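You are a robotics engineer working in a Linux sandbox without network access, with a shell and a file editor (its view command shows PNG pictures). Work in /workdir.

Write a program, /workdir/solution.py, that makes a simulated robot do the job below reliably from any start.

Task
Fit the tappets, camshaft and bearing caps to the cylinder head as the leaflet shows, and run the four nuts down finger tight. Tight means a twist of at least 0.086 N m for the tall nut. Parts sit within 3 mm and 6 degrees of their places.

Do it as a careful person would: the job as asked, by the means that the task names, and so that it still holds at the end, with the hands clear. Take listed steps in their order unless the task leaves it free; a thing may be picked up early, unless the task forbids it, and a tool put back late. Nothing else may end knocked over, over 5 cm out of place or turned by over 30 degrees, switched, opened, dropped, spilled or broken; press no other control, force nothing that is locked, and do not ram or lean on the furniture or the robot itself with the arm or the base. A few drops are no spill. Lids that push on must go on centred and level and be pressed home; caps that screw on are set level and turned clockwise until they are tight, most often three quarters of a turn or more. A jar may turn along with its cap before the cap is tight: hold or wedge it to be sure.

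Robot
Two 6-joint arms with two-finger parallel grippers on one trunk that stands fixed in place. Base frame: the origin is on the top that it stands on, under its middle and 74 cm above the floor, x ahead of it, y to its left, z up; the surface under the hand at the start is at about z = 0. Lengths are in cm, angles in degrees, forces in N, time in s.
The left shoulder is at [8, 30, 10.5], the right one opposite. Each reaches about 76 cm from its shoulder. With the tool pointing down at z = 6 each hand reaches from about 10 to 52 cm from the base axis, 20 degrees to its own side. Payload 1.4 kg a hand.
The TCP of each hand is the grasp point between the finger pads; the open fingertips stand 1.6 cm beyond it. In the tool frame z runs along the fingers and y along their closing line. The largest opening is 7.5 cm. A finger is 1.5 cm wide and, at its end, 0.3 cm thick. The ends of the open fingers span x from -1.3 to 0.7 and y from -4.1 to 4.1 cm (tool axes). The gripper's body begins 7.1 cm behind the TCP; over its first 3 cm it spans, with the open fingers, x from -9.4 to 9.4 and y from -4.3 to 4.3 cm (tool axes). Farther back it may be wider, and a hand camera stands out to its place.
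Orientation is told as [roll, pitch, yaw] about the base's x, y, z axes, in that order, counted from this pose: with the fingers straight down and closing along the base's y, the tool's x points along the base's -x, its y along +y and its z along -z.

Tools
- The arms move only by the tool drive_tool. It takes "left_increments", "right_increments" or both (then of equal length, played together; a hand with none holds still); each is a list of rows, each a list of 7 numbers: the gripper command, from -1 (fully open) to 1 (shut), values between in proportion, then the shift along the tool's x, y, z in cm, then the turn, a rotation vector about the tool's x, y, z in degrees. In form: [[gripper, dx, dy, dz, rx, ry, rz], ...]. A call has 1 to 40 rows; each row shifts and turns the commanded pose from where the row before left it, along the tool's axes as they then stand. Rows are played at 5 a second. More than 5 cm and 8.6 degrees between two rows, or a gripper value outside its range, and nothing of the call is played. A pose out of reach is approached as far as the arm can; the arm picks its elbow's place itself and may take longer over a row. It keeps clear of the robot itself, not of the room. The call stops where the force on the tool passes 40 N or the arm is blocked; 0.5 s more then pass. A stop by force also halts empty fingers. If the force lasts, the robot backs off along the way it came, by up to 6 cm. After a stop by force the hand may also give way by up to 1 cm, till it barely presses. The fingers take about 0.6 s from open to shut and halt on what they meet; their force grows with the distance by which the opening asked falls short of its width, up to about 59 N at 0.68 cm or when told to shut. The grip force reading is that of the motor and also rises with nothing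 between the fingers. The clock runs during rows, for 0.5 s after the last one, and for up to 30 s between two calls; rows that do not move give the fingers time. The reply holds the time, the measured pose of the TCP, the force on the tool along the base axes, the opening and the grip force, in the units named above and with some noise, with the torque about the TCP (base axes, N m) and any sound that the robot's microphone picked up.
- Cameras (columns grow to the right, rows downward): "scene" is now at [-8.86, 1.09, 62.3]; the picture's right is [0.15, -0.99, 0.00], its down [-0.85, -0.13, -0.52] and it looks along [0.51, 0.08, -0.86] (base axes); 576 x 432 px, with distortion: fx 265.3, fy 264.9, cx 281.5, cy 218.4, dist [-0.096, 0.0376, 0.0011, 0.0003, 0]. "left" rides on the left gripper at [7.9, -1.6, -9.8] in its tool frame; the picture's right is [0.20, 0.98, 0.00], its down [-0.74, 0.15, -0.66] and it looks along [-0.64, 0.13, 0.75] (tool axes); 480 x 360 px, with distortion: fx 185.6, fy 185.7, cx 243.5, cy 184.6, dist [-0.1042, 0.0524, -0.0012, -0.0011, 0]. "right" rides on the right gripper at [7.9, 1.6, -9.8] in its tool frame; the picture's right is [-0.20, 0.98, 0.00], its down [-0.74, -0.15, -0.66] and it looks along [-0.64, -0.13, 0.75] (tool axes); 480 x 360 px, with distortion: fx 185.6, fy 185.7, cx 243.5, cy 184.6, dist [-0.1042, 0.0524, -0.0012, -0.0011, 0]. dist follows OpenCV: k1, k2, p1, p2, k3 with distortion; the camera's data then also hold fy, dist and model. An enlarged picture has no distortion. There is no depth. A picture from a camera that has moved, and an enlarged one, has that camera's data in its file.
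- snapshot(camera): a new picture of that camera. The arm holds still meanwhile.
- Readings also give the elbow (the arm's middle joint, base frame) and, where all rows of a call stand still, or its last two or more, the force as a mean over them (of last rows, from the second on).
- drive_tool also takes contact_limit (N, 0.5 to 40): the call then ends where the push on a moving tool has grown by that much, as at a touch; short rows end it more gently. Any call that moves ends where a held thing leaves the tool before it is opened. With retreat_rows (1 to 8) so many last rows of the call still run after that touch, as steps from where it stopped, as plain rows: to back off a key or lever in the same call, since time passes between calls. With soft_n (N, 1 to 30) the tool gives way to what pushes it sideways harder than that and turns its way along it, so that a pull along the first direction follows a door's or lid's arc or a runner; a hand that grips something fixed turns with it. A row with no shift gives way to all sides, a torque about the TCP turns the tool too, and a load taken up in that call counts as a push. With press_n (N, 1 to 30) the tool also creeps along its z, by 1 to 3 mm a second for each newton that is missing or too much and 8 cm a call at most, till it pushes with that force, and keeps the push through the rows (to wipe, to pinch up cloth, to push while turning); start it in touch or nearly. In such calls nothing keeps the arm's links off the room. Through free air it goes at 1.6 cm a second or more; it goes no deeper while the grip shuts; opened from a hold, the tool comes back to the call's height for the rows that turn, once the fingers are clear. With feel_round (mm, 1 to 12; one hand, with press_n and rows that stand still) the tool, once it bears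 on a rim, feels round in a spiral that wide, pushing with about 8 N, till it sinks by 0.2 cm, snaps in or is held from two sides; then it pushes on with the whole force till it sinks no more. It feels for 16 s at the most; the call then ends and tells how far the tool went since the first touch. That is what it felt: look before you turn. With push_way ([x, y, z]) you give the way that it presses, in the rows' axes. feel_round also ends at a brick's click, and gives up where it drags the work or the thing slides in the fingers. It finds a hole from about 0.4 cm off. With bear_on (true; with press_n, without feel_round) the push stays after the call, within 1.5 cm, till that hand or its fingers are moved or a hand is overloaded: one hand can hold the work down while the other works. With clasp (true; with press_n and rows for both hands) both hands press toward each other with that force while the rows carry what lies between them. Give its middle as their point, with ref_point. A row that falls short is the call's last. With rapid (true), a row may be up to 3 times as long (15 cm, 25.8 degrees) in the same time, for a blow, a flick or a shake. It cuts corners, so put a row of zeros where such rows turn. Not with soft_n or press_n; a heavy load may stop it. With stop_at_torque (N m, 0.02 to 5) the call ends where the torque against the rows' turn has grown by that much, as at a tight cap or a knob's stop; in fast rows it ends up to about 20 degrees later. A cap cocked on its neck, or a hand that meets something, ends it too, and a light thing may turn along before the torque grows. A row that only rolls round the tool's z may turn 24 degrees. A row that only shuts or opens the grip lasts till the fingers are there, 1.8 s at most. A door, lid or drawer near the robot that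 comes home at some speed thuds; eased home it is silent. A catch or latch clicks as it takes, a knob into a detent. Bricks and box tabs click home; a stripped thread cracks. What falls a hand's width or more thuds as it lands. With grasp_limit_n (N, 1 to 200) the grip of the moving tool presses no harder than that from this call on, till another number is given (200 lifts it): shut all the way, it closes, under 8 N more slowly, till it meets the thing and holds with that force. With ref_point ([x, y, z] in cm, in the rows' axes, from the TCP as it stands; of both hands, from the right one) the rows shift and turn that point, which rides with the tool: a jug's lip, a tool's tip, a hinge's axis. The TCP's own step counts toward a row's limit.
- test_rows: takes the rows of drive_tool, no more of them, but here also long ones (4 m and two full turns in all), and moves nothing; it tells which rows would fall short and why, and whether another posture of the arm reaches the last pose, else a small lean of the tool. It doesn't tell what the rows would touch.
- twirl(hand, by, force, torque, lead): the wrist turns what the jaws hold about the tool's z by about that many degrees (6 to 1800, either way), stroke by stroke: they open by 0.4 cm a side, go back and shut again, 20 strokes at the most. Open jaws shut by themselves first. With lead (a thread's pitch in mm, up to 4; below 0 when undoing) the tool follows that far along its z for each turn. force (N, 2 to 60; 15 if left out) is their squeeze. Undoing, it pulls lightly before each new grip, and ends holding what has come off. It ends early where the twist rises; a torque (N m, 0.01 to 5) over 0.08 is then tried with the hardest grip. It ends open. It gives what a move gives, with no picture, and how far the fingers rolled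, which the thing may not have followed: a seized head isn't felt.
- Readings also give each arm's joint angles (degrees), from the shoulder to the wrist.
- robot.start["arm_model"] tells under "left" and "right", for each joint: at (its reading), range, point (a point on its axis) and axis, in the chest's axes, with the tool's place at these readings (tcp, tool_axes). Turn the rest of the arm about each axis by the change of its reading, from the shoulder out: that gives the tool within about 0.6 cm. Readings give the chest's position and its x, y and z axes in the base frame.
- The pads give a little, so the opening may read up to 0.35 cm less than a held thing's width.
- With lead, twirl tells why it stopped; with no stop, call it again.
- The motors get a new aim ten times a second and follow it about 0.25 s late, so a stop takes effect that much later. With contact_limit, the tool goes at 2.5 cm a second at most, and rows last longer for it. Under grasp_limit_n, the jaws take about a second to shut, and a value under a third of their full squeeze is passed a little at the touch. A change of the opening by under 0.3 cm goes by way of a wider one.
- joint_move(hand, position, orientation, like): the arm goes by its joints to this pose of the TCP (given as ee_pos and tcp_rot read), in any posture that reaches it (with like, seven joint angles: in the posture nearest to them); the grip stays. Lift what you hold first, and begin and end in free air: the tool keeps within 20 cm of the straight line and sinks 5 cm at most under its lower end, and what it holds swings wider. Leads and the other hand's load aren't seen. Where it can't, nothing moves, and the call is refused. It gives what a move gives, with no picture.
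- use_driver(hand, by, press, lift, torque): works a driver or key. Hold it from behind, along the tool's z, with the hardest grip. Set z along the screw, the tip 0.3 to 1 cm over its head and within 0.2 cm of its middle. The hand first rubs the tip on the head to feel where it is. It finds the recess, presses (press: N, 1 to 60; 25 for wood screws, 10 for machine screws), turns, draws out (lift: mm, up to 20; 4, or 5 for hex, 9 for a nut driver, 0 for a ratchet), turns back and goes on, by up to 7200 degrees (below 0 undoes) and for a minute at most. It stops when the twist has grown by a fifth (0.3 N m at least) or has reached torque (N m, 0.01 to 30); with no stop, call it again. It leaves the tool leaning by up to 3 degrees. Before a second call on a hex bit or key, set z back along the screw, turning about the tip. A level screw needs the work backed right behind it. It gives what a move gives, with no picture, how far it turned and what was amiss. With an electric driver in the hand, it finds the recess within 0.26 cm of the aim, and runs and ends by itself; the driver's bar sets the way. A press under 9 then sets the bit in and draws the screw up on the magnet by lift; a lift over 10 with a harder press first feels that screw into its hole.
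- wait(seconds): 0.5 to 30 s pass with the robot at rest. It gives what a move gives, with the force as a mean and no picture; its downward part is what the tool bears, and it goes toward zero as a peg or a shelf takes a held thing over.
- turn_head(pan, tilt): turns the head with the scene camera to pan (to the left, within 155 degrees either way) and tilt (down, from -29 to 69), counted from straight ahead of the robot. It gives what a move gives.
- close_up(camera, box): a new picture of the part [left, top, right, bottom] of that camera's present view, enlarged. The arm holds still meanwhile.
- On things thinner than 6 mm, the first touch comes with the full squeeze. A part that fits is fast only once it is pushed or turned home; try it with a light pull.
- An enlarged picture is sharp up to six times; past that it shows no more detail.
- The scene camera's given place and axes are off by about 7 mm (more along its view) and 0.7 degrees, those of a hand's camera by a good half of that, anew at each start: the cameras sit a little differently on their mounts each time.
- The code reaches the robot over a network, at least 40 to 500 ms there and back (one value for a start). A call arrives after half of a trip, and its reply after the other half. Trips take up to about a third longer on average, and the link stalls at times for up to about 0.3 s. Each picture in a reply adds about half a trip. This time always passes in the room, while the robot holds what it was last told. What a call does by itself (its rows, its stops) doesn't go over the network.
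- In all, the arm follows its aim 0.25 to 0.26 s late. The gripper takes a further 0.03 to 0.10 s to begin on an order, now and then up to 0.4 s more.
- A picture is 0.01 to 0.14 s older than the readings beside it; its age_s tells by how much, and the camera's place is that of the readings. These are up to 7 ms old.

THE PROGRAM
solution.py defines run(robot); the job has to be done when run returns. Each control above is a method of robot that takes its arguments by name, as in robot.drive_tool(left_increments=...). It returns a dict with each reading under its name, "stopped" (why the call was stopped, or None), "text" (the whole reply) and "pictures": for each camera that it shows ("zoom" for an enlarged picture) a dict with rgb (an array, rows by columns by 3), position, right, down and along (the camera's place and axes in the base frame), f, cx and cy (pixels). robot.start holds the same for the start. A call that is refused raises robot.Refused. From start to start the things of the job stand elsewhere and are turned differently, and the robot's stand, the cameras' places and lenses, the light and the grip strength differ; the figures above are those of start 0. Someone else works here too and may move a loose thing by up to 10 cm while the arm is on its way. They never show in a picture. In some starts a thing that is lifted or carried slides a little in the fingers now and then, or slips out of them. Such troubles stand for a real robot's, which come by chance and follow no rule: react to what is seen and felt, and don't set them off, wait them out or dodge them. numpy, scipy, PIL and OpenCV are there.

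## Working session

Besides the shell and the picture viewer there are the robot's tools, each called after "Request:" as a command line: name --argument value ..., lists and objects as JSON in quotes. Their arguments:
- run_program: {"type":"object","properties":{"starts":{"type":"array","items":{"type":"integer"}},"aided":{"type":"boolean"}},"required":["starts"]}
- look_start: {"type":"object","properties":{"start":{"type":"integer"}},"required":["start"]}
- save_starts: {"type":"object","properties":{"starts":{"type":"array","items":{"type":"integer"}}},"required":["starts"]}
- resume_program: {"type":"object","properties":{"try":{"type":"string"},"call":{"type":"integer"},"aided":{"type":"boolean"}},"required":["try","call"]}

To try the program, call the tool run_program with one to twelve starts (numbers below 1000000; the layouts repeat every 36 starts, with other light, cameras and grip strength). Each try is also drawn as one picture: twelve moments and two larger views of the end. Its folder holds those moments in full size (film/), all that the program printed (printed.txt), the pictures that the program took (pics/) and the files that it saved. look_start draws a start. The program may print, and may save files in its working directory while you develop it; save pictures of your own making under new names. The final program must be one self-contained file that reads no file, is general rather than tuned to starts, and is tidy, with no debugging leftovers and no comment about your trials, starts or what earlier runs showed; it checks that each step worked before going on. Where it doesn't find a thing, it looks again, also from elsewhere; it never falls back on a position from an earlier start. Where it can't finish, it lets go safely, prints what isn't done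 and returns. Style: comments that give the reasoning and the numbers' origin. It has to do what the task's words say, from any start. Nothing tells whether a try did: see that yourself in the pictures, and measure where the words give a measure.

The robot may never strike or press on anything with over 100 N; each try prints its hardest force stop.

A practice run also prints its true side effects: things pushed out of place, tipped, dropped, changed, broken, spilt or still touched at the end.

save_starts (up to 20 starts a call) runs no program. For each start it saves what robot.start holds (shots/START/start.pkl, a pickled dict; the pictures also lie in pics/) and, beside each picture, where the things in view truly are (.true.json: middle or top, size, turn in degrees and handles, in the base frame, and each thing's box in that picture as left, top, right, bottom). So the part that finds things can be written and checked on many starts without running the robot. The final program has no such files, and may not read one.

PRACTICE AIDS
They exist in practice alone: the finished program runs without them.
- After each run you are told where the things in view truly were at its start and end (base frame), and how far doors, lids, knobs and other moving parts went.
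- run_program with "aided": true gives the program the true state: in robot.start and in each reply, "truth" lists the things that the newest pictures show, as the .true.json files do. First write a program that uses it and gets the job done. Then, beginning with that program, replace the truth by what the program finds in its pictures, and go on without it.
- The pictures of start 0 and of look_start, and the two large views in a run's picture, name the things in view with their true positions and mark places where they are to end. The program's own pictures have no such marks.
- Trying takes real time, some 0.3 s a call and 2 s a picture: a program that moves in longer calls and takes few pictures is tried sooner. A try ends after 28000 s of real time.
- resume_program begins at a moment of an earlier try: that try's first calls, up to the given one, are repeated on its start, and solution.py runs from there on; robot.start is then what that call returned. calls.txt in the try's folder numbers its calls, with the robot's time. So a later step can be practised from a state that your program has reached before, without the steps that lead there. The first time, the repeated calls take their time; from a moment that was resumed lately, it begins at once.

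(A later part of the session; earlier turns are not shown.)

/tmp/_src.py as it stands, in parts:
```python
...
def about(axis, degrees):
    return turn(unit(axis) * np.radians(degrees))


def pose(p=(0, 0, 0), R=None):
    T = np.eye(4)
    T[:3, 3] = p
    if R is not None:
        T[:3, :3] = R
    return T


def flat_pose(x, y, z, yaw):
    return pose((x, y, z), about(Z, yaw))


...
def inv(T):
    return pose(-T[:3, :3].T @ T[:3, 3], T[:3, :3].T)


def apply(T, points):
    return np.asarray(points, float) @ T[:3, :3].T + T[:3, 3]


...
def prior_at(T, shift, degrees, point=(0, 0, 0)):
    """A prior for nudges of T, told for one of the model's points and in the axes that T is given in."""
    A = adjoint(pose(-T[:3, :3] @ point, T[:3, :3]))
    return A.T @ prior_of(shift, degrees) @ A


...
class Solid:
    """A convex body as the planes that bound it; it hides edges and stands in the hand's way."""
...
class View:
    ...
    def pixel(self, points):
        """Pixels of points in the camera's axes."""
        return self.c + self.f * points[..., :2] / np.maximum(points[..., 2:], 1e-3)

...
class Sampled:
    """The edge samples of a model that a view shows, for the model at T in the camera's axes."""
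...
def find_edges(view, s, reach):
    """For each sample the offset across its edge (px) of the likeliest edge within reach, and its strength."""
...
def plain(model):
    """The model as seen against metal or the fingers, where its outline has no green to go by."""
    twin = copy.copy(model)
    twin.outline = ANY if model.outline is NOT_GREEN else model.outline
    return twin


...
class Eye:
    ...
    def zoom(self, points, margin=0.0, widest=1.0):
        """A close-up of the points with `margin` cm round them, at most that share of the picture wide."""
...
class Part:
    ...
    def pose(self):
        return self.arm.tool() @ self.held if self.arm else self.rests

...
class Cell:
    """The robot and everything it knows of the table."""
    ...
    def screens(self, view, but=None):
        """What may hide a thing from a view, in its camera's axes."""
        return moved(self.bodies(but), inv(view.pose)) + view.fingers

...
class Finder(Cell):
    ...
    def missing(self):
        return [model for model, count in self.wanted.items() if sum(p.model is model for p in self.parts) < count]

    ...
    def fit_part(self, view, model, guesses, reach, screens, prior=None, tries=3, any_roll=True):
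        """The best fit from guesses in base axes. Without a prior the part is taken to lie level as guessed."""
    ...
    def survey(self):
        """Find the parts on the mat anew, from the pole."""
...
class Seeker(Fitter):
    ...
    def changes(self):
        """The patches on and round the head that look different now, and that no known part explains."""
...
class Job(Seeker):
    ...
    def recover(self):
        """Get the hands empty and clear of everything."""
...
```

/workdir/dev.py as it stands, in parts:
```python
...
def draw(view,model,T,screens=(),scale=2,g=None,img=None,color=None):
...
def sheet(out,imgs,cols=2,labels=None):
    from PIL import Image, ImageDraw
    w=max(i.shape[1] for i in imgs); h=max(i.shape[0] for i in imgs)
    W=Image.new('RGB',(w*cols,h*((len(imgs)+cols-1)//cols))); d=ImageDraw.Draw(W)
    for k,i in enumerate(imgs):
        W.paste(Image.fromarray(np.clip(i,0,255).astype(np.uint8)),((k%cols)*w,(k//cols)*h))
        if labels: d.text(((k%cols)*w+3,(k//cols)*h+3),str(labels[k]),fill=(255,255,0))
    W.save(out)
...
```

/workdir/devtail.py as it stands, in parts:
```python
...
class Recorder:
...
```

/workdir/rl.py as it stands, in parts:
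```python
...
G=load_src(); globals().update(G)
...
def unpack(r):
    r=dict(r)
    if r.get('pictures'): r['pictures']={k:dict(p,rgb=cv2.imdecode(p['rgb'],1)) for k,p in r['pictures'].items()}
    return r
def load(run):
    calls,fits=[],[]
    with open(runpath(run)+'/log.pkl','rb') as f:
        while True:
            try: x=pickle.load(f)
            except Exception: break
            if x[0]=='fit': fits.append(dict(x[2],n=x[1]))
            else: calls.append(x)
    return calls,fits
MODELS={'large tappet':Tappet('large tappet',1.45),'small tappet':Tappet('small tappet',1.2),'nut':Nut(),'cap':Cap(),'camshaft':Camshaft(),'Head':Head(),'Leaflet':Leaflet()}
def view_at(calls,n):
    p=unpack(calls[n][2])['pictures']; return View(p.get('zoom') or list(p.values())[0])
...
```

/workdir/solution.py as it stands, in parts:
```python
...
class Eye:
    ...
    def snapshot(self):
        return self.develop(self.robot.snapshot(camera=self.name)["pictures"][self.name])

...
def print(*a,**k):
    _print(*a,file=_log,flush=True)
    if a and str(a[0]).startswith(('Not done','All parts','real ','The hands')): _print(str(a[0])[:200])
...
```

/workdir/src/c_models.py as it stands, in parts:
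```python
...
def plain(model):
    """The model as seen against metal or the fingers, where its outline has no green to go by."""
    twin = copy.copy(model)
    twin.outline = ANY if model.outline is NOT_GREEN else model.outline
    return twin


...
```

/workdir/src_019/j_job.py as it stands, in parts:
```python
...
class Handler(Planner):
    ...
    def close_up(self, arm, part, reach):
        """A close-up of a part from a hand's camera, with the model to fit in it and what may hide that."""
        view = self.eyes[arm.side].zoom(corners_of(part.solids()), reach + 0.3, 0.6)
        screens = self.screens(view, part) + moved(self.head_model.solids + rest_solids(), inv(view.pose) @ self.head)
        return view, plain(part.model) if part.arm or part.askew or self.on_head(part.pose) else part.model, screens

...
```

```bash
cd /workdir && grep -n "sees cap rank" runs/023_start9/dev.txt | awk '$9+0>0.5' | sed -n 1,40p; python3 rl.py c3 x1.2 023:9 425 428 429 441 581
```

```text
17:     68 scene sees cap rank 0 merit 0.78 covered 1.00 0.82 186 
21:     69 scene sees cap rank 0 merit 0.72 covered 1.00 0.75 186 
78:     129 scene sees cap rank 0 merit 0.77 covered 1.00 0.80 186 
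84:     130 scene sees cap rank 0 merit 0.72 covered 1.00 0.75 186 
209:     305 scene sees cap rank 0 merit 0.77 covered 1.00 0.80 186 
211:     306 scene sees cap rank 0 merit 0.72 covered 1.00 0.75 186 
296:     420 scene sees cap rank 0 merit 0.77 covered 1.00 0.80 186 
299:     420 scene sees cap rank 2 merit 0.59 covered 1.00 0.61 202 
454:     638 right sees cap rank 0 merit 0.57 covered 0.79 0.65 55 
455:     638 right sees cap rank 1 merit 0.65 covered 0.81 0.76 47 
497:     699 left sees cap rank 0 merit 0.60 covered 0.45 0.69 60 
498:     699 left sees cap rank 1 merit 0.55 covered 0.43 0.68 40 
499:     699 left sees cap rank 2 merit 0.52 covered 0.45 0.60 60 
543:     782 left sees cap rank 0 merit 0.61 covered 0.37 0.74 59 
544:     782 left sees cap rank 1 merit 0.55 covered 0.35 0.72 39 
673:     992 right sees cap rank 1 merit 0.64 covered 0.73 0.74 51 
818:     1234 right sees cap rank 0 merit 0.74 covered 0.67 0.80 100 
820:     1234 right sees cap rank 2 merit 0.70 covered 0.69 0.76 107 
876:     1340 left sees cap rank 0 merit 0.62 covered 0.51 0.70 61 
877:     1340 left sees cap rank 1 merit 0.66 covered 0.54 0.76 50 
878:     1340 left sees cap rank 2 merit 0.52 covered 0.52 0.58 61 
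923:     1404 right sees cap rank 2 merit 0.53 covered 0.63 0.71 24 
925:     1412 right sees cap rank 0 merit 0.53 covered 0.51 0.60 60 
926:     1412 right sees cap rank 1 merit 0.62 covered 0.52 0.71 50 
```

View /workdir/v/a.png

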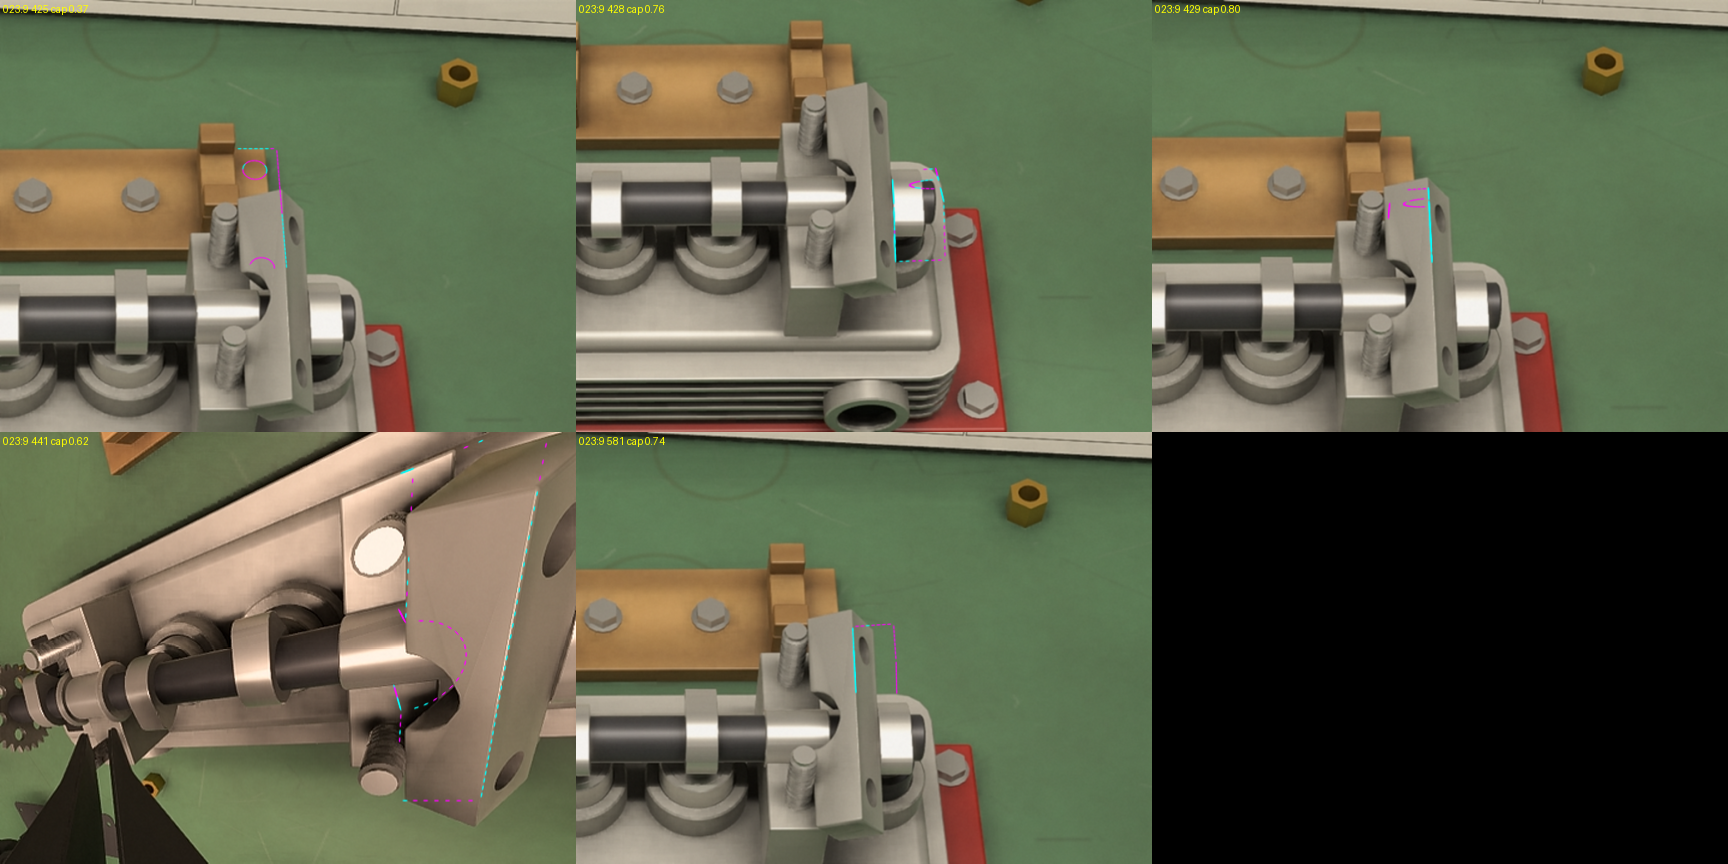

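```bash
cd /workdir && cp solution.py /tmp/sol_023.py && cat > e12.py <<'EOF'
import numpy as np, cv2
def run(robot):
    shots=[]
    def look(what):
        r=robot.snapshot(camera='scene'); p=r['pictures']['scene']
        t=[t for t in r['truth'] if 'cap' in t['name'] and t['centre'][1]>20]
        print(what,[(x['centre'],x['yaw'],x['tilt']) for x in t])
        q=np.array([p['right'],p['down'],p['along']])@(np.array([37.5,37.5,1])-p['position']); xy=q[:2]/q[2]; r2=xy@xy
        u=np.array([p['cx'],p['cy']])+p['f']*xy*(1+p['dist'][0]*r2+p['dist'][1]*r2*r2)
        z=robot.close_up(camera='scene',box=[int(u[0]-48),int(u[1]-36),int(u[0]+48),int(u[1]+36)])['pictures']['zoom']['rgb']
        r=robot.close_up(camera='left',box=[130,40,350,205]); h=r['pictures']['zoom']['rgb']
        print('    hand',[(x['centre'],x['yaw'],x['tilt']) for x in r['truth'] if 'cap' in x['name'] and x['centre'][1]>20])
        shots.append(np.vstack([cv2.resize(np.asarray(z),(400,300)),cv2.resize(np.asarray(h),(400,300))]))
    def go(rows):
        r=robot.drive_tool(left_increments=rows); print('  ',r['left_ee_pos'],r['left_tcp_rot'],r['left_contact_force'],r['left_opening'])
    look('held')
    go([[0.224,0,0,0,0,0,0]]*3); look('open')
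    for i in range(3):
        go([[0.224,-0.15,0.4*(i<2),-0.8,0,0,0]]); look('back %d'%i)
    cv2.imwrite('strip.png',np.hstack(shots)[...,::-1])
EOF
cp e12.py solution.py
```

```text
(no output)
```

Request:
resume_program --try "023_start1" --call 625 --aided true

```text
start 1: the program ran to its end; ended at 966 s after 19 calls; force stops 0; side effects: vg camshaft was dropped, not set down; vg tappet1 was dropped, not set down; vg cap1 was dropped, not set down; picture: runs/024_start1/film.png
truly, at the start (base frame, cm): small black tappet middle [51.3, -20.8, 1.3], turned 50.0 degrees; large bright tappet middle [43.7, -16.5, 1.3], turned -149.0 degrees; small black tappet middle [44.3, 27.4, 1.3], turned -135.0 degrees; bearing cap middle [39.9, 39.3, 0.9], turned -166.0 degrees; bearing cap middle [13.8, -11.6, 0.9], turned 13.0 degrees; camshaft middle [44.0, 0.7, 3.7], turned -90.0 degrees; tall nut middle [32.0, 31.9, 0.7], turned -92.0 degrees; tall nut middle [15.6, 22.6, 0.7], turned 96.0 degrees; tall nut middle [19.4, -9.1, 0.7], turned 158.0 degrees; tall nut middle [14.3, -20.1, 0.7], turned 30.0 degrees; leaflet middle [63.3, 4.2, 13.3], turned -93.0 degrees
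truly, at the end (base frame, cm): small black tappet middle [31.0, -9.3, 7.3], turned 96.0 degrees; large bright tappet middle [31.0, -2.1, 7.3], turned -137.0 degrees; large bright tappet middle [31.0, 2.7, 7.3], turned -12.0 degrees; small black tappet middle [31.0, 9.9, 7.3], turned -165.0 degrees; bearing cap middle [37.5, 38.7, 0.9], turned 90.0 degrees; bearing cap middle [30.9, -5.7, 10.9], turned 90.0 degrees; camshaft middle [31.0, 1.6, 10.0], turned -90.0 degrees; tall nut middle [32.0, 31.9, 0.7], turned -92.0 degrees; tall nut middle [15.6, 22.6, 0.7], turned 96.0 degrees; tall nut middle [19.4, -9.1, 0.7], turned 158.0 degrees; tall nut middle [14.3, -20.1, 0.7], turned 30.0 degrees; leaflet middle [63.8, 4.1, 13.3], turned -93.0 degrees
held [([37.5, 37.7, 1.5], 90.0, 121)]
    hand [([37.5, 37.7, 1.5], 90.0, 121)]
   [39.51, 36.4, 2.79] [63.3, -8.5, -13.3] [0.2, 0.3, 1.3] 2.92
open [([37.5, 38.7, 0.9], 90.0, 180)]
    hand [([37.5, 38.7, 0.9], 90.0, 180)]
   [38.82, 36.21, 2.98] [63.4, -6.8, -13.2] [-1.4, 2.7, -0.8] 2.92
back 0 [([37.5, 38.7, 0.9], 90.0, 180)]
    hand [([37.5, 38.7, 0.9], 90.0, 180)]
   [38.93, 35.65, 3.58] [63.3, -6.7, -13.2] [-0.2, 1.9, -0.2] 2.92
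back 1 [([37.5, 38.7, 0.9], 90.0, 180)]
    hand [([37.5, 38.7, 0.9], 90.0, 180)]
   [38.9, 34.9, 4.16] [63.3, -7.0, -13.2] [-1.7, 2.7, -1.9] 2.92
back 2 [([37.5, 38.7, 0.9], 90.0, 180)]
    hand [([37.5, 38.7, 0.9], 90.0, 180)]
```

View /workdir/runs/024_start1/strip.png

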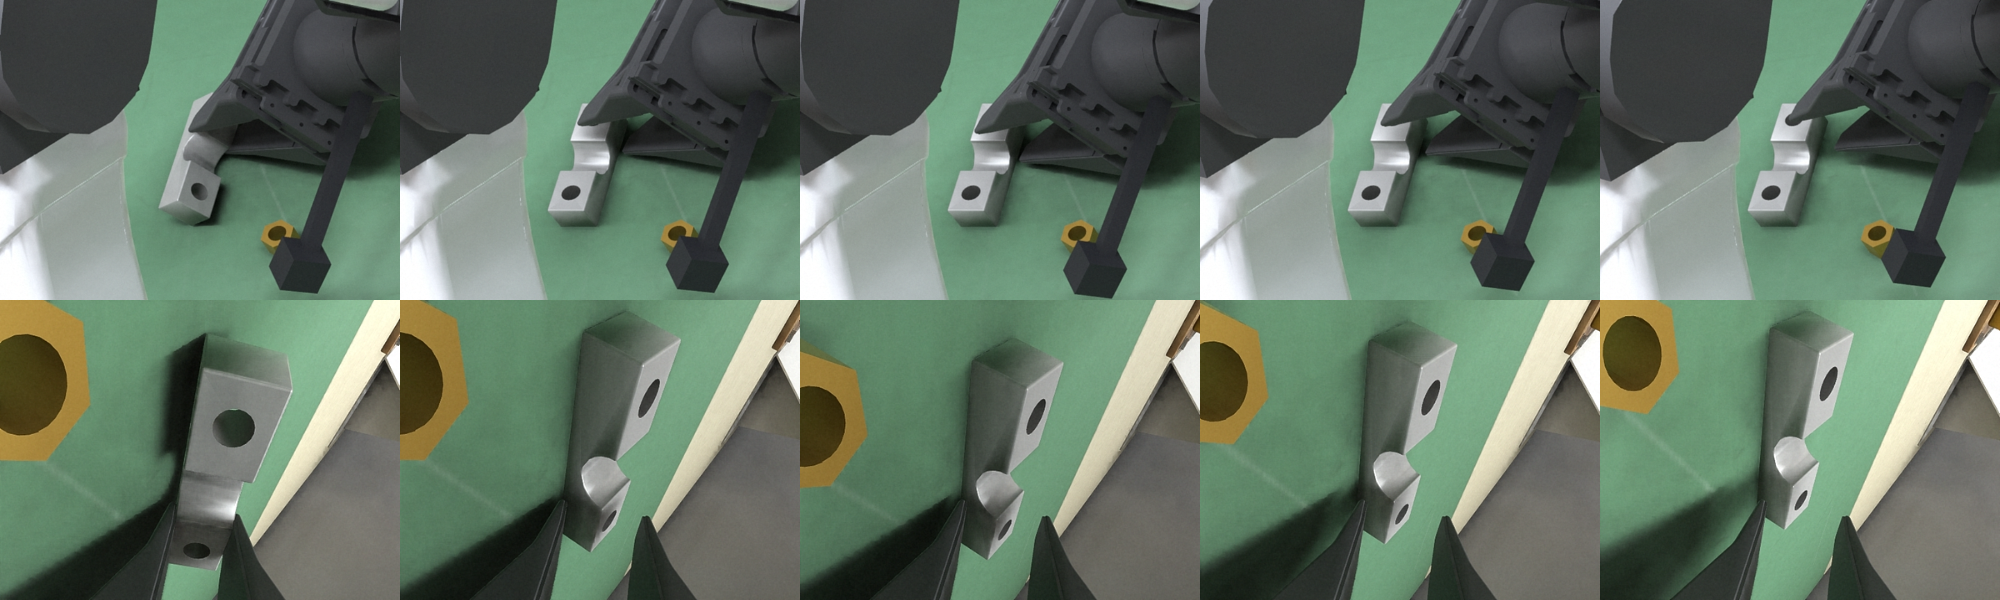

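```bash
cd /workdir && mkdir -p states && cat > replay.py <<'EOF'
"""replay.py SOURCE RUN N [N..] : the job's state at the first setback at or after call N -> states/RUN_N.pkl"""
import sys,os,types,pickle,cv2,numpy as np
from rl import load,unpack
src,run,marks=sys.argv[1],sys.argv[2],[int(x) for x in sys.argv[3:]]
calls,_=load(run)
work='/tmp/replay_'+run.replace(':','_'); os.makedirs(work,exist_ok=True); os.chdir(work)
M=types.ModuleType('sol'); sys.modules['sol']=M; exec(compile(open(src).read(),src,'exec'),M.__dict__)
class Fake:
    class Refused(Exception): pass
    def __init__(s): s.n=0; s.start=unpack(calls[0][2])
    def __getattr__(s,name):
        def call(**kw):
            s.n+=1
            if calls[s.n][0]!=name: print('OUT OF STEP',s.n,name,calls[s.n][0]); os._exit(1)
            return unpack(calls[s.n][2])
        return call
M.Recorder.put=lambda s,x:None
old=M.Cell.troubled
def troubled(s):
    old(s)
    if s.robot.count>=marks[0]:
        marks.pop(0)
        class P(pickle.Pickler):
            def persistent_id(p,o):
                if isinstance(o,M.Recorder): return 'robot'
                for k in('ANY','BRASS','NOT_GREEN'):
                    if o is getattr(M,k): return k
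        if s.before is not None: s.before._soft={}
        name='/workdir/states/%s_%d.pkl'%(run.replace(':','_'),s.robot.count)
        with open(name,'wb') as f: P(f).dump(s)
        print('saved',name,os.path.getsize(name),flush=True)
        if not marks: os._exit(0)
M.Cell.troubled=troubled
M.run(Fake())
EOF
(time python3 replay.py /tmp/sol_023.py 023:1 583) > /tmp/r1.txt 2>&1 &
(time python3 replay.py /tmp/sol_023.py 023:9 411) > /tmp/r9.txt 2>&1 ; wait; cat /tmp/r1.txt /tmp/r9.txt
```

```text
saved /workdir/states/023_1_583.pkl 3170616

real	2m42.060s
user	2m36.136s
sys	0m5.567s
saved /workdir/states/023_9_411.pkl 3170296

real	1m41.348s
user	1m34.820s
sys	0m4.744s
```

```bash
cd /workdir && cat dev.py | head -60; python3 rl.py c4 x1.0 023:9 638 699 782 992 1234 1340 1404 1412
```

```text
import pickle, json, glob, sys, os, time
import numpy as np
np.set_printoptions(precision=2,suppress=True,linewidth=200)
def load_src(upto='z'):
    g={}
    src=''.join(open(f).read() for f in sorted(glob.glob('/workdir/src/*.py')) if os.path.basename(f)[0]<=upto)
    open('/tmp/_src.py','w').write(src)
    exec(compile(src,'/tmp/_src.py','exec'),g)
    return {k:v for k,v in g.items() if not k.startswith('__')}
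def draw(view,model,T,screens=(),scale=2,g=None,img=None,color=None):
    import cv2
    s=g['Sampled'](view,model,T,screens)
    if img is None: img=cv2.resize(view.rgb,None,fx=scale,fy=scale,interpolation=cv2.INTER_CUBIC).clip(0,255).astype(np.uint8)
    if len(s.points)==0: return img
    off,found=g['find_edges'](view,s,2.5)
    for p,a,o,f in zip(s.pixels,s.along,off,found):
        c=color or ((0,255,255) if f>0.3 and abs(o)<1 else (255,0,255))
        q=(p+0.5)*scale-0.5
        cv2.line(img,tuple(np.rint((q-a*2)*16).astype(int)),tuple(np.rint((q+a*2)*16).astype(int)),c,1,cv2.LINE_AA,4)
    return img
def sheet(out,imgs,cols=2,labels=None):
    from PIL import Image, ImageDraw
    w=max(i.shape[1] for i in imgs); h=max(i.shape[0] for i in imgs)
    W=Image.new('RGB',(w*cols,h*((len(imgs)+cols-1)//cols))); d=ImageDraw.Draw(W)
    for k,i in enumerate(imgs):
        W.paste(Image.fromarray(np.clip(i,0,255).astype(np.uint8)),((k%cols)*w,(k//cols)*h))
        if labels: d.text(((k%cols)*w+3,(k//cols)*h+3),str(labels[k]),fill=(255,255,0))
    W.save(out)
def picture(path):
    from PIL import Image
    d=json.load(open(path.replace('.png','.json'))); d['rgb']=np.array(Image.open(path).convert('RGB')); return d
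def run_pics(run):
    """[(call number, camera, picture)]"""
    import re
    calls={}
    for l in open(f'{run}/calls.txt'):
        m=re.match(r'\s*(\d+)',l)
        if m: calls[int(m.group(1))]=l
    out=[]
    for f in sorted(glob.glob(f'{run}/pics/*.png')):
        n=int(os.path.basename(f).split('_')[0]); k=os.path.basename(f)[:-4].split('_')[1]
        if n==0: continue
        if k=='zoom': k=[c for c in ('left','right','scene') if c in calls.get(n,'')][0]
        out.append((n,k,f))
    return out
class FakeRobot:
    def test_rows(s,**k): return {"text":""}
    def __init__(s,n):
        s.start=pickle.load(open(f'/workdir/shots/{n}/start.pkl','rb'))
```

View /workdir/v/a.png

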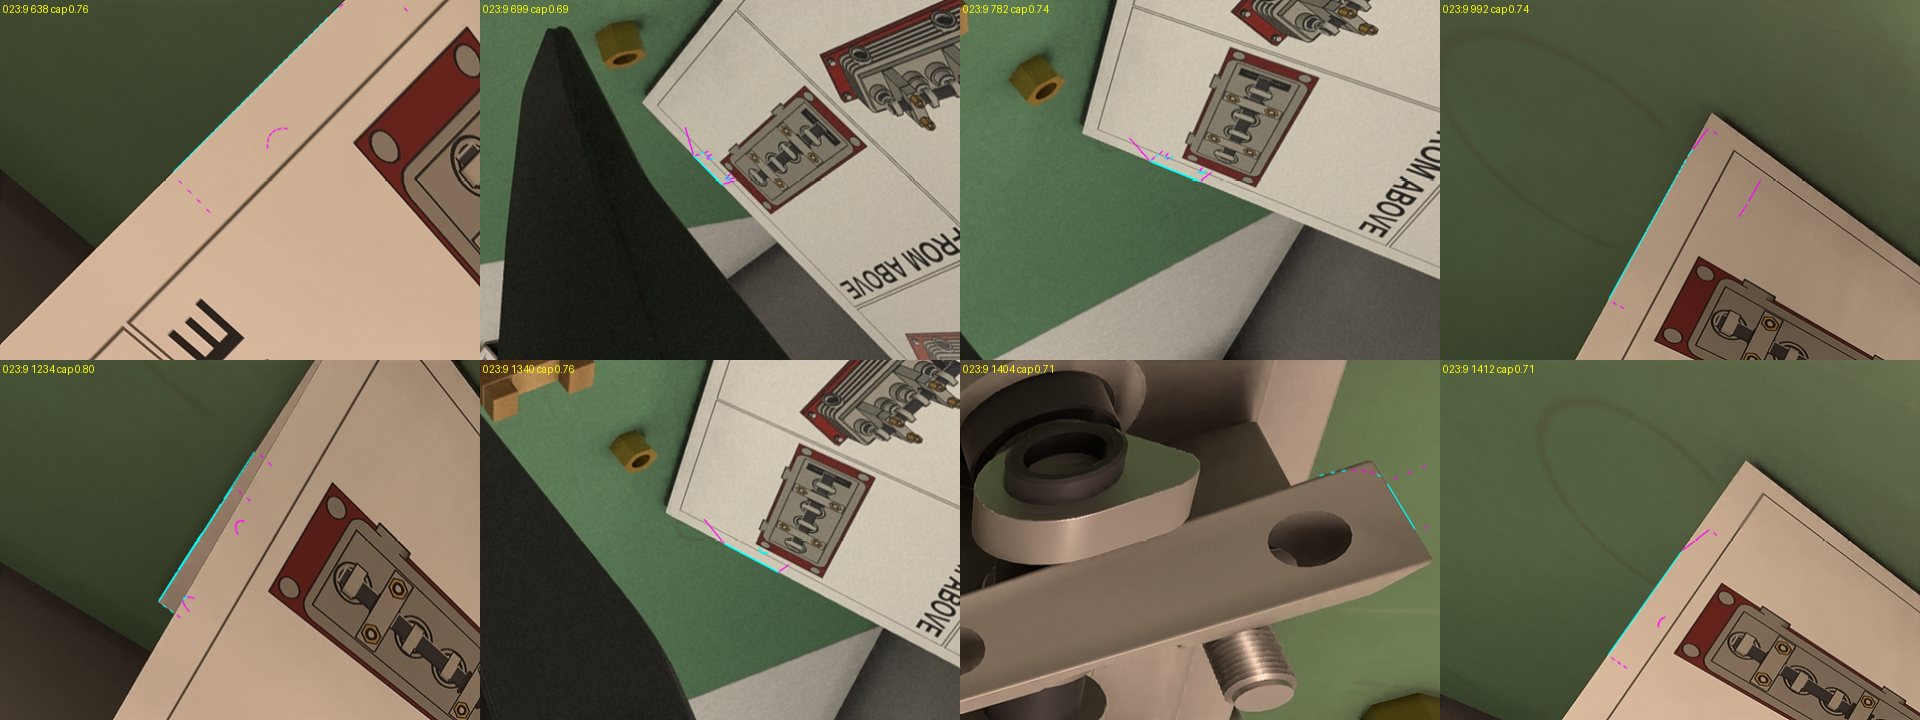

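```bash
cd /workdir && cat > t48.py <<'EOF'
from rl import *
import collections
cv2.setNumThreads(1)
out=[]
for run in sys.argv[2:]:
    calls,fits=load(run); cache={}
    for f in fits:
        if f['name'] in('Head','Leaflet') or f['score']<0.5 or 'flipped' in f['note'] or 'confirm' in f['note']: continue
        n=f['n']
        while not calls[n][2].get('pictures'): n-=1
        if n not in cache: cache={n:view_at(calls,n)}
        v=cache[n]; m=MODELS[f['name']]; m=plain(m) if f['plain'] else m
        s=Sampled(v,m,f['T'],[Solid(c,p) for c,p in f['screens']])
        if len(s.points)<8: continue
        off,found=find_edges(v,s,2.5); hits=np.clip(found/0.5,0,1)*np.exp(-0.5*off**2)
        sp=np.linalg.eigvalsh(s.normals.T@(hits[:,None]*s.normals))[0]
        kind='fallen' if 'fallen' in f['note'] else 'rank' if 'rank' in f['note'] else f['note'] or 'sight'
        out.append((run,f['n'],f['name'],kind,f['score'],f['count'],sp))
pickle.dump(out,open(sys.argv[1],'wb'))
EOF
python3 t48.py /tmp/s1.pkl 022:17 022:14 022:1 022:4 022:6 023:9 023:0 023:4 & python3 t48.py /tmp/s2.pkl 022:7 022:8 022:9 022:11 022:13 023:1 023:6 023:11; wait
python3 - <<'EOF'
import pickle,numpy as np,collections
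o=pickle.load(open('/tmp/s1.pkl','rb'))+pickle.load(open('/tmp/s2.pkl','rb'))
g=collections.defaultdict(list)
for r in o: g[r[2],r[3]].append(r)
for k in sorted(g):
    v=sorted(g[k],key=lambda r:r[6]); print(k,len(v),np.percentile([r[6] for r in v],[0,1,5,25,50]).round(1),[(r[0],r[1],round(r[4],2),r[5],round(r[6],1)) for r in v[:4]])
print([(r[1],round(r[4],2),round(r[6],1)) for r in o if r[0]=='023:9' and r[2]=='cap' and r[3] in('rank','fallen')])
EOF
```

```text
('camshaft', 'fallen') 16 [43.4 43.8 45.4 65.6 85.7] [('023:9', 313, 0.57, 179, np.float64(43.4)), ('023:9', 313, 0.77, 156, np.float64(46.1)), ('023:9', 313, 0.76, 184, np.float64(51.3)), ('023:9', 313, 0.78, 169, np.float64(54.9))]
('camshaft', 'held') 40 [46.1 46.5 48.5 51.5 53.3] [('022:4', 224, 0.77, 168, np.float64(46.1)), ('022:4', 227, 0.81, 168, np.float64(47.2)), ('023:4', 487, 0.78, 168, np.float64(48.6)), ('023:4', 490, 0.8, 165, np.float64(49.0))]
('camshaft', 'sight') 93 [28.1 58.  65.4 77.7 90.1] [('023:9', 312, 0.6, 191, np.float64(28.1)), ('023:1', 477, 0.77, 223, np.float64(60.6)), ('023:9', 391, 0.89, 206, np.float64(61.1)), ('022:4', 243, 0.76, 206, np.float64(62.6))]
('cap', 'fallen') 80 [0.6 1.  1.3 2.5 5.3] [('023:9', 912, 0.83, 41, np.float64(0.6)), ('023:9', 803, 0.74, 48, np.float64(1.1)), ('023:9', 912, 0.5, 68, np.float64(1.2)), ('023:9', 803, 0.74, 28, np.float64(1.3))]
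('cap', 'held') 77 [14.5 15.1 24.5 32.8 35.9] [('023:6', 436, 0.83, 119, np.float64(14.5)), ('023:6', 394, 0.77, 88, np.float64(15.2)), ('023:6', 439, 0.78, 133, np.float64(15.7)), ('023:6', 397, 0.76, 88, np.float64(16.4))]
('cap', 'rank') 101 [ 0.1  0.1  1.3 38.4 42.4] [('023:9', 992, 0.74, 51, np.float64(0.1)), ('023:9', 1412, 0.71, 50, np.float64(0.1)), ('023:9', 638, 0.76, 47, np.float64(0.2)), ('023:9', 1412, 0.6, 60, np.float64(0.6))]
('cap', 'sight') 119 [ 9.2 10.1 12.2 28.4 38.2] [('023:6', 506, 0.82, 110, np.float64(9.2)), ('023:4', 537, 0.84, 83, np.float64(10.0)), ('022:11', 304, 0.92, 92, np.float64(10.8)), ('022:13', 290, 0.87, 96, np.float64(11.6))]
('large tappet', 'fallen') 44 [ 5.1  5.2  5.7  9.4 14.3] [('023:4', 215, 0.74, 51, np.float64(5.1)), ('023:4', 141, 0.62, 80, np.float64(5.5)), ('023:4', 141, 0.72, 91, np.float64(5.6)), ('023:4', 141, 0.72, 33, np.float64(6.2))]
('large tappet', 'held') 90 [ 8.6 10.1 13.  19.2 20.8] [('022:8', 136, 0.92, 57, np.float64(8.6)), ('023:6', 136, 0.8, 80, np.float64(10.2)), ('022:9', 133, 0.85, 52, np.float64(12.6)), ('023:1', 198, 0.87, 50, np.float64(12.8))]
('large tappet', 'rank') 82 [ 0.9  5.1  8.  20.4 31.8] [('022:8', 70, 0.54, 28, np.float64(0.9)), ('023:1', 151, 0.51, 36, np.float64(6.0)), ('023:1', 151, 0.5, 42, np.float64(6.4)), ('023:1', 177, 0.72, 29, np.float64(6.8))]
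('large tappet', 'sight') 139 [ 3.5  7.7 15.4 32.9 40.4] [('023:4', 230, 0.64, 25, np.float64(3.5)), ('023:4', 193, 0.8, 39, np.float64(5.8)), ('023:1', 184, 0.77, 34, np.float64(10.8)), ('023:1', 194, 0.84, 35, np.float64(12.8))]
('nut', 'fallen') 8 [ 2.8  2.8  2.8  3.4 17.4] [('023:4', 683, 0.58, 94, np.float64(2.8)), ('023:4', 683, 0.59, 94, np.float64(2.8)), ('023:4', 683, 0.59, 94, np.float64(3.6)), ('023:4', 682, 0.5, 70, np.float64(15.1))]
('nut', 'held') 140 [4.9 4.9 6.3 8.  9.8] [('022:6', 739, 0.93, 48, np.float64(4.9)), ('022:6', 736, 0.96, 48, np.float64(4.9)), ('023:11', 816, 0.98, 46, np.float64(5.0)), ('023:11', 813, 0.99, 46, np.float64(5.0))]
('nut', 'rank') 210 [ 4.9  6.5 34.6 38.6 40.1] [('023:11', 726, 0.63, 94, np.float64(4.9)), ('023:11', 913, 0.54, 94, np.float64(6.3)), ('023:11', 725, 0.53, 94, np.float64(6.3)), ('023:4', 774, 0.72, 94, np.float64(8.8))]
('nut', 'sight') 474 [16.9 18.9 25.9 31.8 37.9] [('022:17', 986, 0.85, 54, np.float64(16.9)), ('022:17', 795, 0.93, 54, np.float64(17.4)), ('022:8', 838, 0.84, 54, np.float64(17.7)), ('022:1', 567, 0.96, 59, np.float64(18.5))]
('small tappet', 'fallen') 19 [ 8.2  8.2  8.3 16.4 29.1] [('023:1', 380, 0.54, 144, np.float64(8.2)), ('023:1', 380, 0.52, 144, np.float64(8.3)), ('023:1', 380, 0.51, 68, np.float64(8.7)), ('023:1', 380, 0.54, 68, np.float64(10.1))]
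('small tappet', 'held') 81 [ 0.5  0.5 10.3 21.5 26.2] [('023:4', 409, 0.89, 65, np.float64(0.5)), ('023:4', 406, 0.91, 65, np.float64(0.5)), ('023:6', 257, 0.88, 69, np.float64(5.4)), ('023:6', 254, 0.88, 70, np.float64(6.0))]
('small tappet', 'rank') 75 [ 1.2  4.2 21.8 37.3 54.5] [('022:8', 70, 0.53, 30, np.float64(1.2)), ('023:1', 375, 0.52, 118, np.float64(5.2)), ('022:11', 109, 0.64, 54, np.float64(13.5)), ('023:0', 260, 0.62, 142, np.float64(21.3))]
('small tappet', 'sight') 124 [16.8 18.5 27.  49.5 55.9] [('023:6', 223, 0.89, 91, np.float64(16.8)), ('023:6', 221, 0.84, 94, np.float64(18.2)), ('023:0', 288, 0.6, 100, np.float64(19.6)), ('023:4', 397, 0.81, 66, np.float64(25.0))]
[(68, 0.82, np.float64(42.6)), (69, 0.75, np.float64(38.4)), (129, 0.8, np.float64(41.5)), (130, 0.75, np.float64(38.5)), (305, 0.8, np.float64(42.0)), (306, 0.75, np.float64(39.0)), (420, 0.8, np.float64(42.4)), (420, 0.61, np.float64(42.1)), (428, 0.56, np.float64(16.5)), (428, 0.69, np.float64(9.0)), (428, 0.63, np.float64(9.1)), (428, 0.61, np.float64(14.6)), (428, 0.76, np.float64(9.2)), (428, 0.59, np.float64(10.0)), (429, 0.74, np.float64(2.5)), (429, 0.54, np.float64(7.1)), (429, 0.56, np.float64(8.9)), (429, 0.72, np.float64(2.0)), (429, 0.52, np.float64(26.2)), (429, 0.8, np.float64(1.3)), (516, 0.51, np.float64(7.8)), (581, 0.74, np.float64(2.5)), (581, 0.52, np.float64(2.0)), (581, 0.7, np.float64(2.8)), (581, 0.72, np.float64(3.0)), (581, 0.56, np.float64(10.3)), (581, 0.74, np.float64(1.8)), (638, 0.65, np.float64(0.7)), (638, 0.76, np.float64(0.2)), (651, 0.75, np.float64(2.5)), (651, 0.69, np.float64(5.1)), (651, 0.7, np.float64(2.9)), (651, 0.7, np.float64(19.0)), (651, 0.71, np.float64(2.5)), (699, 0.69, np.float64(4.1)), (699, 0.68, np.float64(2.2)), (699, 0.6, np.float64(6.4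)), (720, 0.75, np.float64(2.5)), (720, 0.51, np.float64(2.0)), (720, 0.79, np.float64(9.8)), (720, 0.51, np.float64(5.5)), (720, 0.86, np.float64(14.7)), (782, 0.74, np.float64(3.7)), (782, 0.72, np.float64(1.8)), (803, 0.75, np.float64(2.5)), (803, 0.74, np.float64(1.3)), (803, 0.74, np.float64(1.1)), (803, 0.85, np.float64(2.5)), (803, 0.66, np.float64(7.1)), (912, 0.74, np.float64(2.5)), (912, 0.52, np.float64(2.0)), (912, 0.83, np.float64(0.6)), (912, 0.8, np.float64(14.2)), (912, 0.87, np.float64(2.8)), (912, 0.5, np.float64(1.2)), (992, 0.51, np.float64(6.5)), (992, 0.74, np.float64(0.1)), (1005, 0.74, np.float64(2.5)), (1005, 0.54, np.float64(2.0)), (1005, 0.66, np.float64(2.6)), (1005, 0.59, np.float64(5.8)), (1005, 0.87, np.float64(3.3)), (1005, 0.75, np.float64(1.7)), (1062, 0.52, np.float64(14.1)), (1062, 0.56, np.float64(5.9)), (1126, 0.74, np.float64(2.4)), (1126, 0.54, np.float64(2.0)), (1126, 0.88, np.float64(3.4)), (1126, 0.74, np.float64(2.8)), (1126, 0.89, np.float64(2.8)), (1126, 0.66, np.float64(6.6)), (1234, 0.8, np.float64(3.0)), (1234, 0.76, np.float64(2.2)), (1247, 0.74, np.float64(2.5)), (1247, 0.54, np.float64(2.0)), (1247, 0.69, np.float64(2.8)), (1247, 0.57, np.float64(7.4)), (1247, 0.58, np.float64(3.4)), (1340, 0.7, np.float64(3.6)), (1340, 0.76, np.float64(1.3)), (1340, 0.58, np.float64(5.7)), (1361, 0.77, np.float64(2.5)), (1361, 0.67, np.float64(2.0)), (1361, 0.74, np.float64(5.8)), (1361, 0.66, np.float64(23.8)), (1361, 0.68, np.float64(3.6)), (1404, 0.56, np.float64(7.9)), (1404, 0.71, np.float64(2.8)), (1412, 0.6, np.float64(0.6)), (1412, 0.71, np.float64(0.1))]
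```

```bash
cd /workdir && cat > stt.py <<'EOF'
"""job,robot=state('023_9_411') : a recorded state in the present source, its robot replaying the log from there"""
from rl import *
import io
for k in('shown','note','say','surveyed','troubled'): setattr(Cell,k,lambda s,*a,**k:None)
class Replay:
    def __init__(s,calls,n): s.calls,s.n=calls,n
    def __getattr__(s,name):
        def call(**kw):
            s.n+=1
            assert s.calls[s.n][0]==name,(s.n,name,s.calls[s.n][0])
            return unpack(s.calls[s.n][2])
        return call
def state(name):
    a,b,n=name.split('_'); robot=Replay(load(a+':'+b)[0],int(n))
    class U(pickle.Unpickler):
        def find_class(u,m,k): return G[k] if m=='sol' else super().find_class(m,k)
        def persistent_load(u,k): return robot if k=='robot' else G[k]
    job=U(open('/workdir/states/%s.pkl'%name,'rb')).load()
    for m in job.wanted: m.__init__(*((m.name,m.radius) if 'tappet' in m.name else ()))
    return job,robot
EOF
cat > t49.py <<'EOF'
from stt import *
cv2.setNumThreads(1)
job,robot=state('023_9_411')
job.recover(); job.survey(); print(robot.n,[m.name for m in job.missing()])
robot.n=425
patches=job.changes(); print(robot.n,[(p.middle,p.yaw,p.length,p.area) for p in patches])
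p=patches[0]; robot.n=427; view=job.eyes['scene'].zoom([p.middle],3); print(view.f)
im=p.view.rgb.copy(); im[p.mask]=im[p.mask]*0.6+[100,0,0]
T0=flat_pose(25.5,-7.4,11.6,115-90)
best=[]
t=time.time()
for yaw in range(-20,21,5):
  for slope in (-15,0,15):
    for roll in (-62,62):
        g=pose((25.5,-7.4,11.6),about(Z,yaw)@about(Y,slope)@about(X,roll))@pose(-job.cap.middle)
        f=job.fit_part(view,plain(job.cap),[g],1.0,job.screens(view),lambda T: prior_at(T,(4,4,2.5),15,job.cap.middle),1)
        best.append((f.merit,f.count,yaw,slope,roll,f))
print(time.time()-t)
best.sort(key=lambda b:-b[0])
for b in best[:12]:
    T=view.pose@b[5].T; print(np.round(b[0],2),b[1:5],apply(T,job.cap.middle),Rotation.from_matrix(T[:3,:3]).as_euler('ZYX',degrees=True))
sheet('v/a.png',[im,draw(view,plain(job.cap),best[0][5].T,job.screens(view),1.3,G)],2)
EOF
python3 t49.py
```

```text
425 ['cap']
426 [(array([24.56, -7.39, 11.5 ]), -179.1191163215396, np.float64(12.147375770185164), np.float64(28.588136233713392))]
1552.1
2.3833723068237305
0.87 (164, 0, -15, 62) [25.71 -7.52 11.37] [  0.55 -14.55  61.29]
0.61 (160, 0, 0, 62) [25.89 -7.62 10.72] [-1.27 -1.99 61.36]
0.58 (158, 5, -15, 62) [25.78 -7.44 11.21] [  3.02 -16.65  60.42]
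0.57 (168, -5, 15, 62) [25.21 -7.48 11.5 ] [-2.93  9.66 61.75]
0.54 (160, 0, 15, 62) [24.84 -7.48 11.37] [-4.03 17.61 61.75]
0.52 (152, -5, 0, 62) [26.8  -7.59 10.47] [-3.66 -0.68 61.87]
0.49 (165, 0, 15, -62) [25.46 -6.49 12.73] [ -3.83  16.05 -72.76]
0.48 (181, 0, 0, -62) [24.94 -6.44 12.86] [ -1.16  -2.41 -70.41]
0.47 (176, -5, -15, 62) [25.46 -7.3  11.68] [ -2.97 -13.98  62.51]
0.42 (141, -5, 15, -62) [25.29 -6.58 11.2 ] [ -3.74  15.25 -56.  ]
0.41 (167, 10, -15, 62) [26.29 -8.12 10.69] [ 11.69 -19.45  63.94]
0.41 (160, 20, 15, 62) [24.64 -6.6  11.32] [19.29 15.42 65.59]
```

View /workdir/v/a.png

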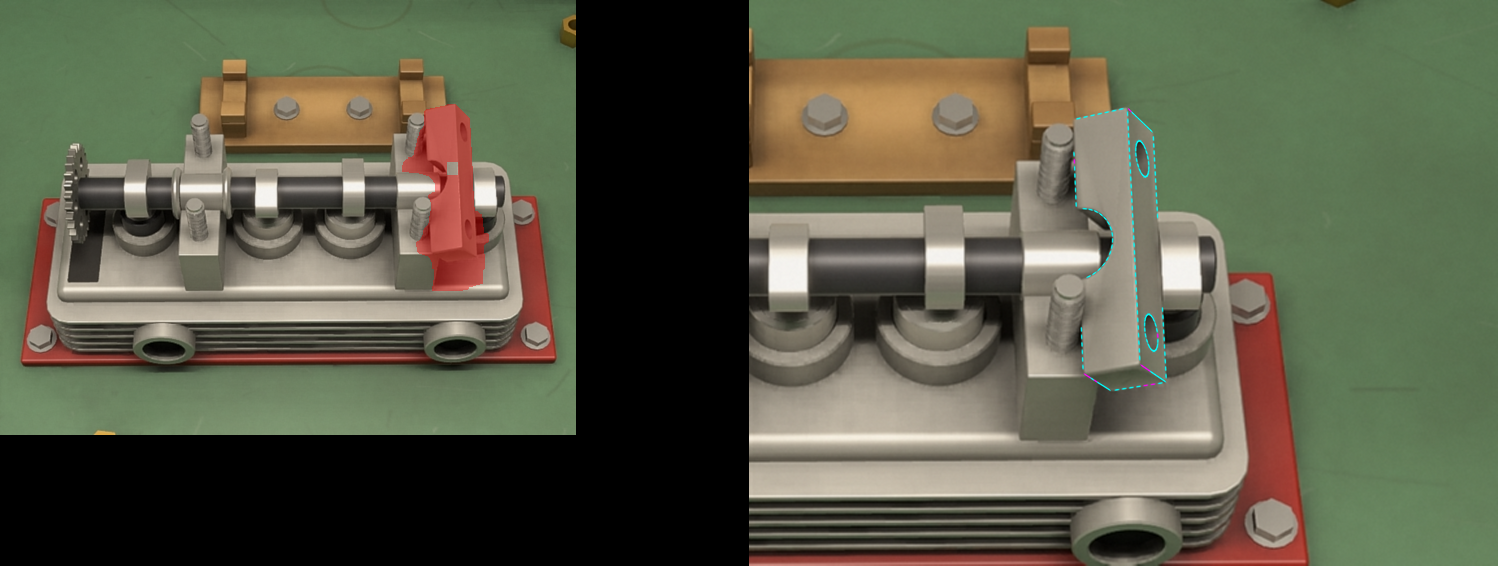

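```bash
cd /workdir && cat > t50.py <<'EOF'
"""collect close-ups of fallen small parts with their truth"""
from rl import *
cases=[]
for d in sorted(glob.glob('runs/019_*')+glob.glob('runs/02[013]_*')):
    if not os.path.exists(d+'/log.pkl'): continue
    calls,fits=load(d); seen=[]
    for n in sorted({f['n'] for f in fits if 'fallen' in f['note'] and f['name']!='camshaft'}):
        F=[f for f in fits if f['n']==n and 'fallen' in f['note']]; f=F[0]
        if not calls[n][2].get('pictures'): continue
        v=view_at(calls,n); v.pose=f['pose']
        key=f['name'].split()[0] if 'tappet' in f['name'] else f['name']
        for t in calls[n][2].get('truth',[]):
            if key not in t['name']: continue
            px=v.pixel(apply(inv(v.pose),t['centre']))
            if np.linalg.norm(px-v.size/2)>100 or any(np.linalg.norm(np.subtract(t['centre'],s))<0.5 for s in seen): continue
            if t['centre'][2]<1.35 and t['tilt']%90<3: continue
            seen.append(t['centre'])
            best=max(F,key=lambda f:float(f['note'].split()[3]))
            err=np.linalg.norm(v.pixel(apply(best['T'],MODELS[f['name']].middle))-px)*60/v.f
            print(d,n,f['name'],t['centre'],t['yaw'],t['tilt'],best['note'],'err %.1f'%err)
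            cases.append(dict(run=d,n=n,name=f['name'],truth=t,reply=calls[n][2],pose=f['pose'],screens=f['screens']))
pickle.dump(cases,open('states/fallen.pkl','wb'))
EOF
python3 t50.py
```

```text
Traceback (most recent call last):
  File "/workdir/t50.py", line 18, in <module>
    best=max(F,key=lambda f:float(f['note'].split()[3]))
  File "/workdir/t50.py", line 18, in <lambda>
    best=max(F,key=lambda f:float(f['note'].split()[3]))
                            ~~~~~^^^^^^^^^^^^^^^^^^^^^^
ValueError: could not convert string to float: 'merit'
```

```bash
cd /workdir && sed -i "s/float(f\['note'\].split()\[3\])/float(f['note'].split('merit')[1].split()[0])/" t50.py && python3 t50.py
```

```text
runs/019_start1 84 large tappet [38.7, 1.2, 1.4] -29.0 90 fallen rank 0 merit 0.53 overlap 0.88 err 0.2
runs/019_start11 121 large tappet [41.3, 2.5, 2.3] -102.0 180 fallen rank 2 merit 0.75 overlap 0.87 err 0.1
runs/019_start11 543 small tappet [25.8, 9.7, 8.1] -144.0 55 fallen rank 0 merit 0.85 overlap 0.99 err 0.1
runs/019_start4 298 large tappet [30.9, -2.1, 8.2] 28.0 53 fallen rank 1 merit 0.72 overlap 0.93 err 0.0
runs/019_start4 608 cap [33.5, -12.7, 10.0] 176.0 90 fallen rank 2 merit 0.69 overlap 0.72 err 2.9
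runs/019_start5 133 large tappet [30.7, -6.9, 8.1] -136.0 48 fallen rank 2 merit 0.78 overlap 0.99 err 0.4
runs/019_start5 133 large tappet [31.0, -2.3, 7.3] 152.0 0 fallen rank 2 merit 0.78 overlap 0.99 err 3.8
runs/019_start7 153 large tappet [39.6, 1.9, 1.4] -4.0 90 fallen rank 1 merit 0.60 overlap 0.95 err 0.4
runs/019_start8 115 large tappet [31.2, -7.0, 8.2] -32.0 59 fallen rank 2 merit 0.77 overlap 1.00 err 0.4
runs/019_start9 136 small tappet [25.7, -9.2, 8.1] -12.0 57 fallen rank 0 merit 0.85 overlap 0.99 err 0.1
runs/019_start9 221 small tappet [26.2, -9.0, 8.1] 82.0 60 fallen rank 1 merit 0.70 overlap 0.99 err 0.1
runs/023_start1 114 large tappet [38.4, -1.8, 1.4] 179.0 92 fallen rank merit 0.46 overlap 0.55 err 1.2
runs/023_start1 378 small tappet [42.3, -11.2, 1.6] 81.0 26 fallen rank merit 0.76 overlap 0.90 err 0.3
runs/023_start17 344 small tappet [40.2, -24.4, 8.7] -143.0 0 fallen rank merit 0.85 overlap 0.88 err 0.0
runs/023_start4 140 large tappet [39.0, 6.0, 1.4] -143.0 88 fallen rank merit 0.56 overlap 0.67 err 1.5
runs/023_start4 682 nut [42.6, -8.2, 2.0] 171.0 28 fallen rank merit 0.63 overlap 1.00 err 0.0
runs/023_start9 428 cap [25.5, -7.4, 11.6] 115.0 62 fallen rank merit 0.63 overlap 0.81 err 0.7
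```

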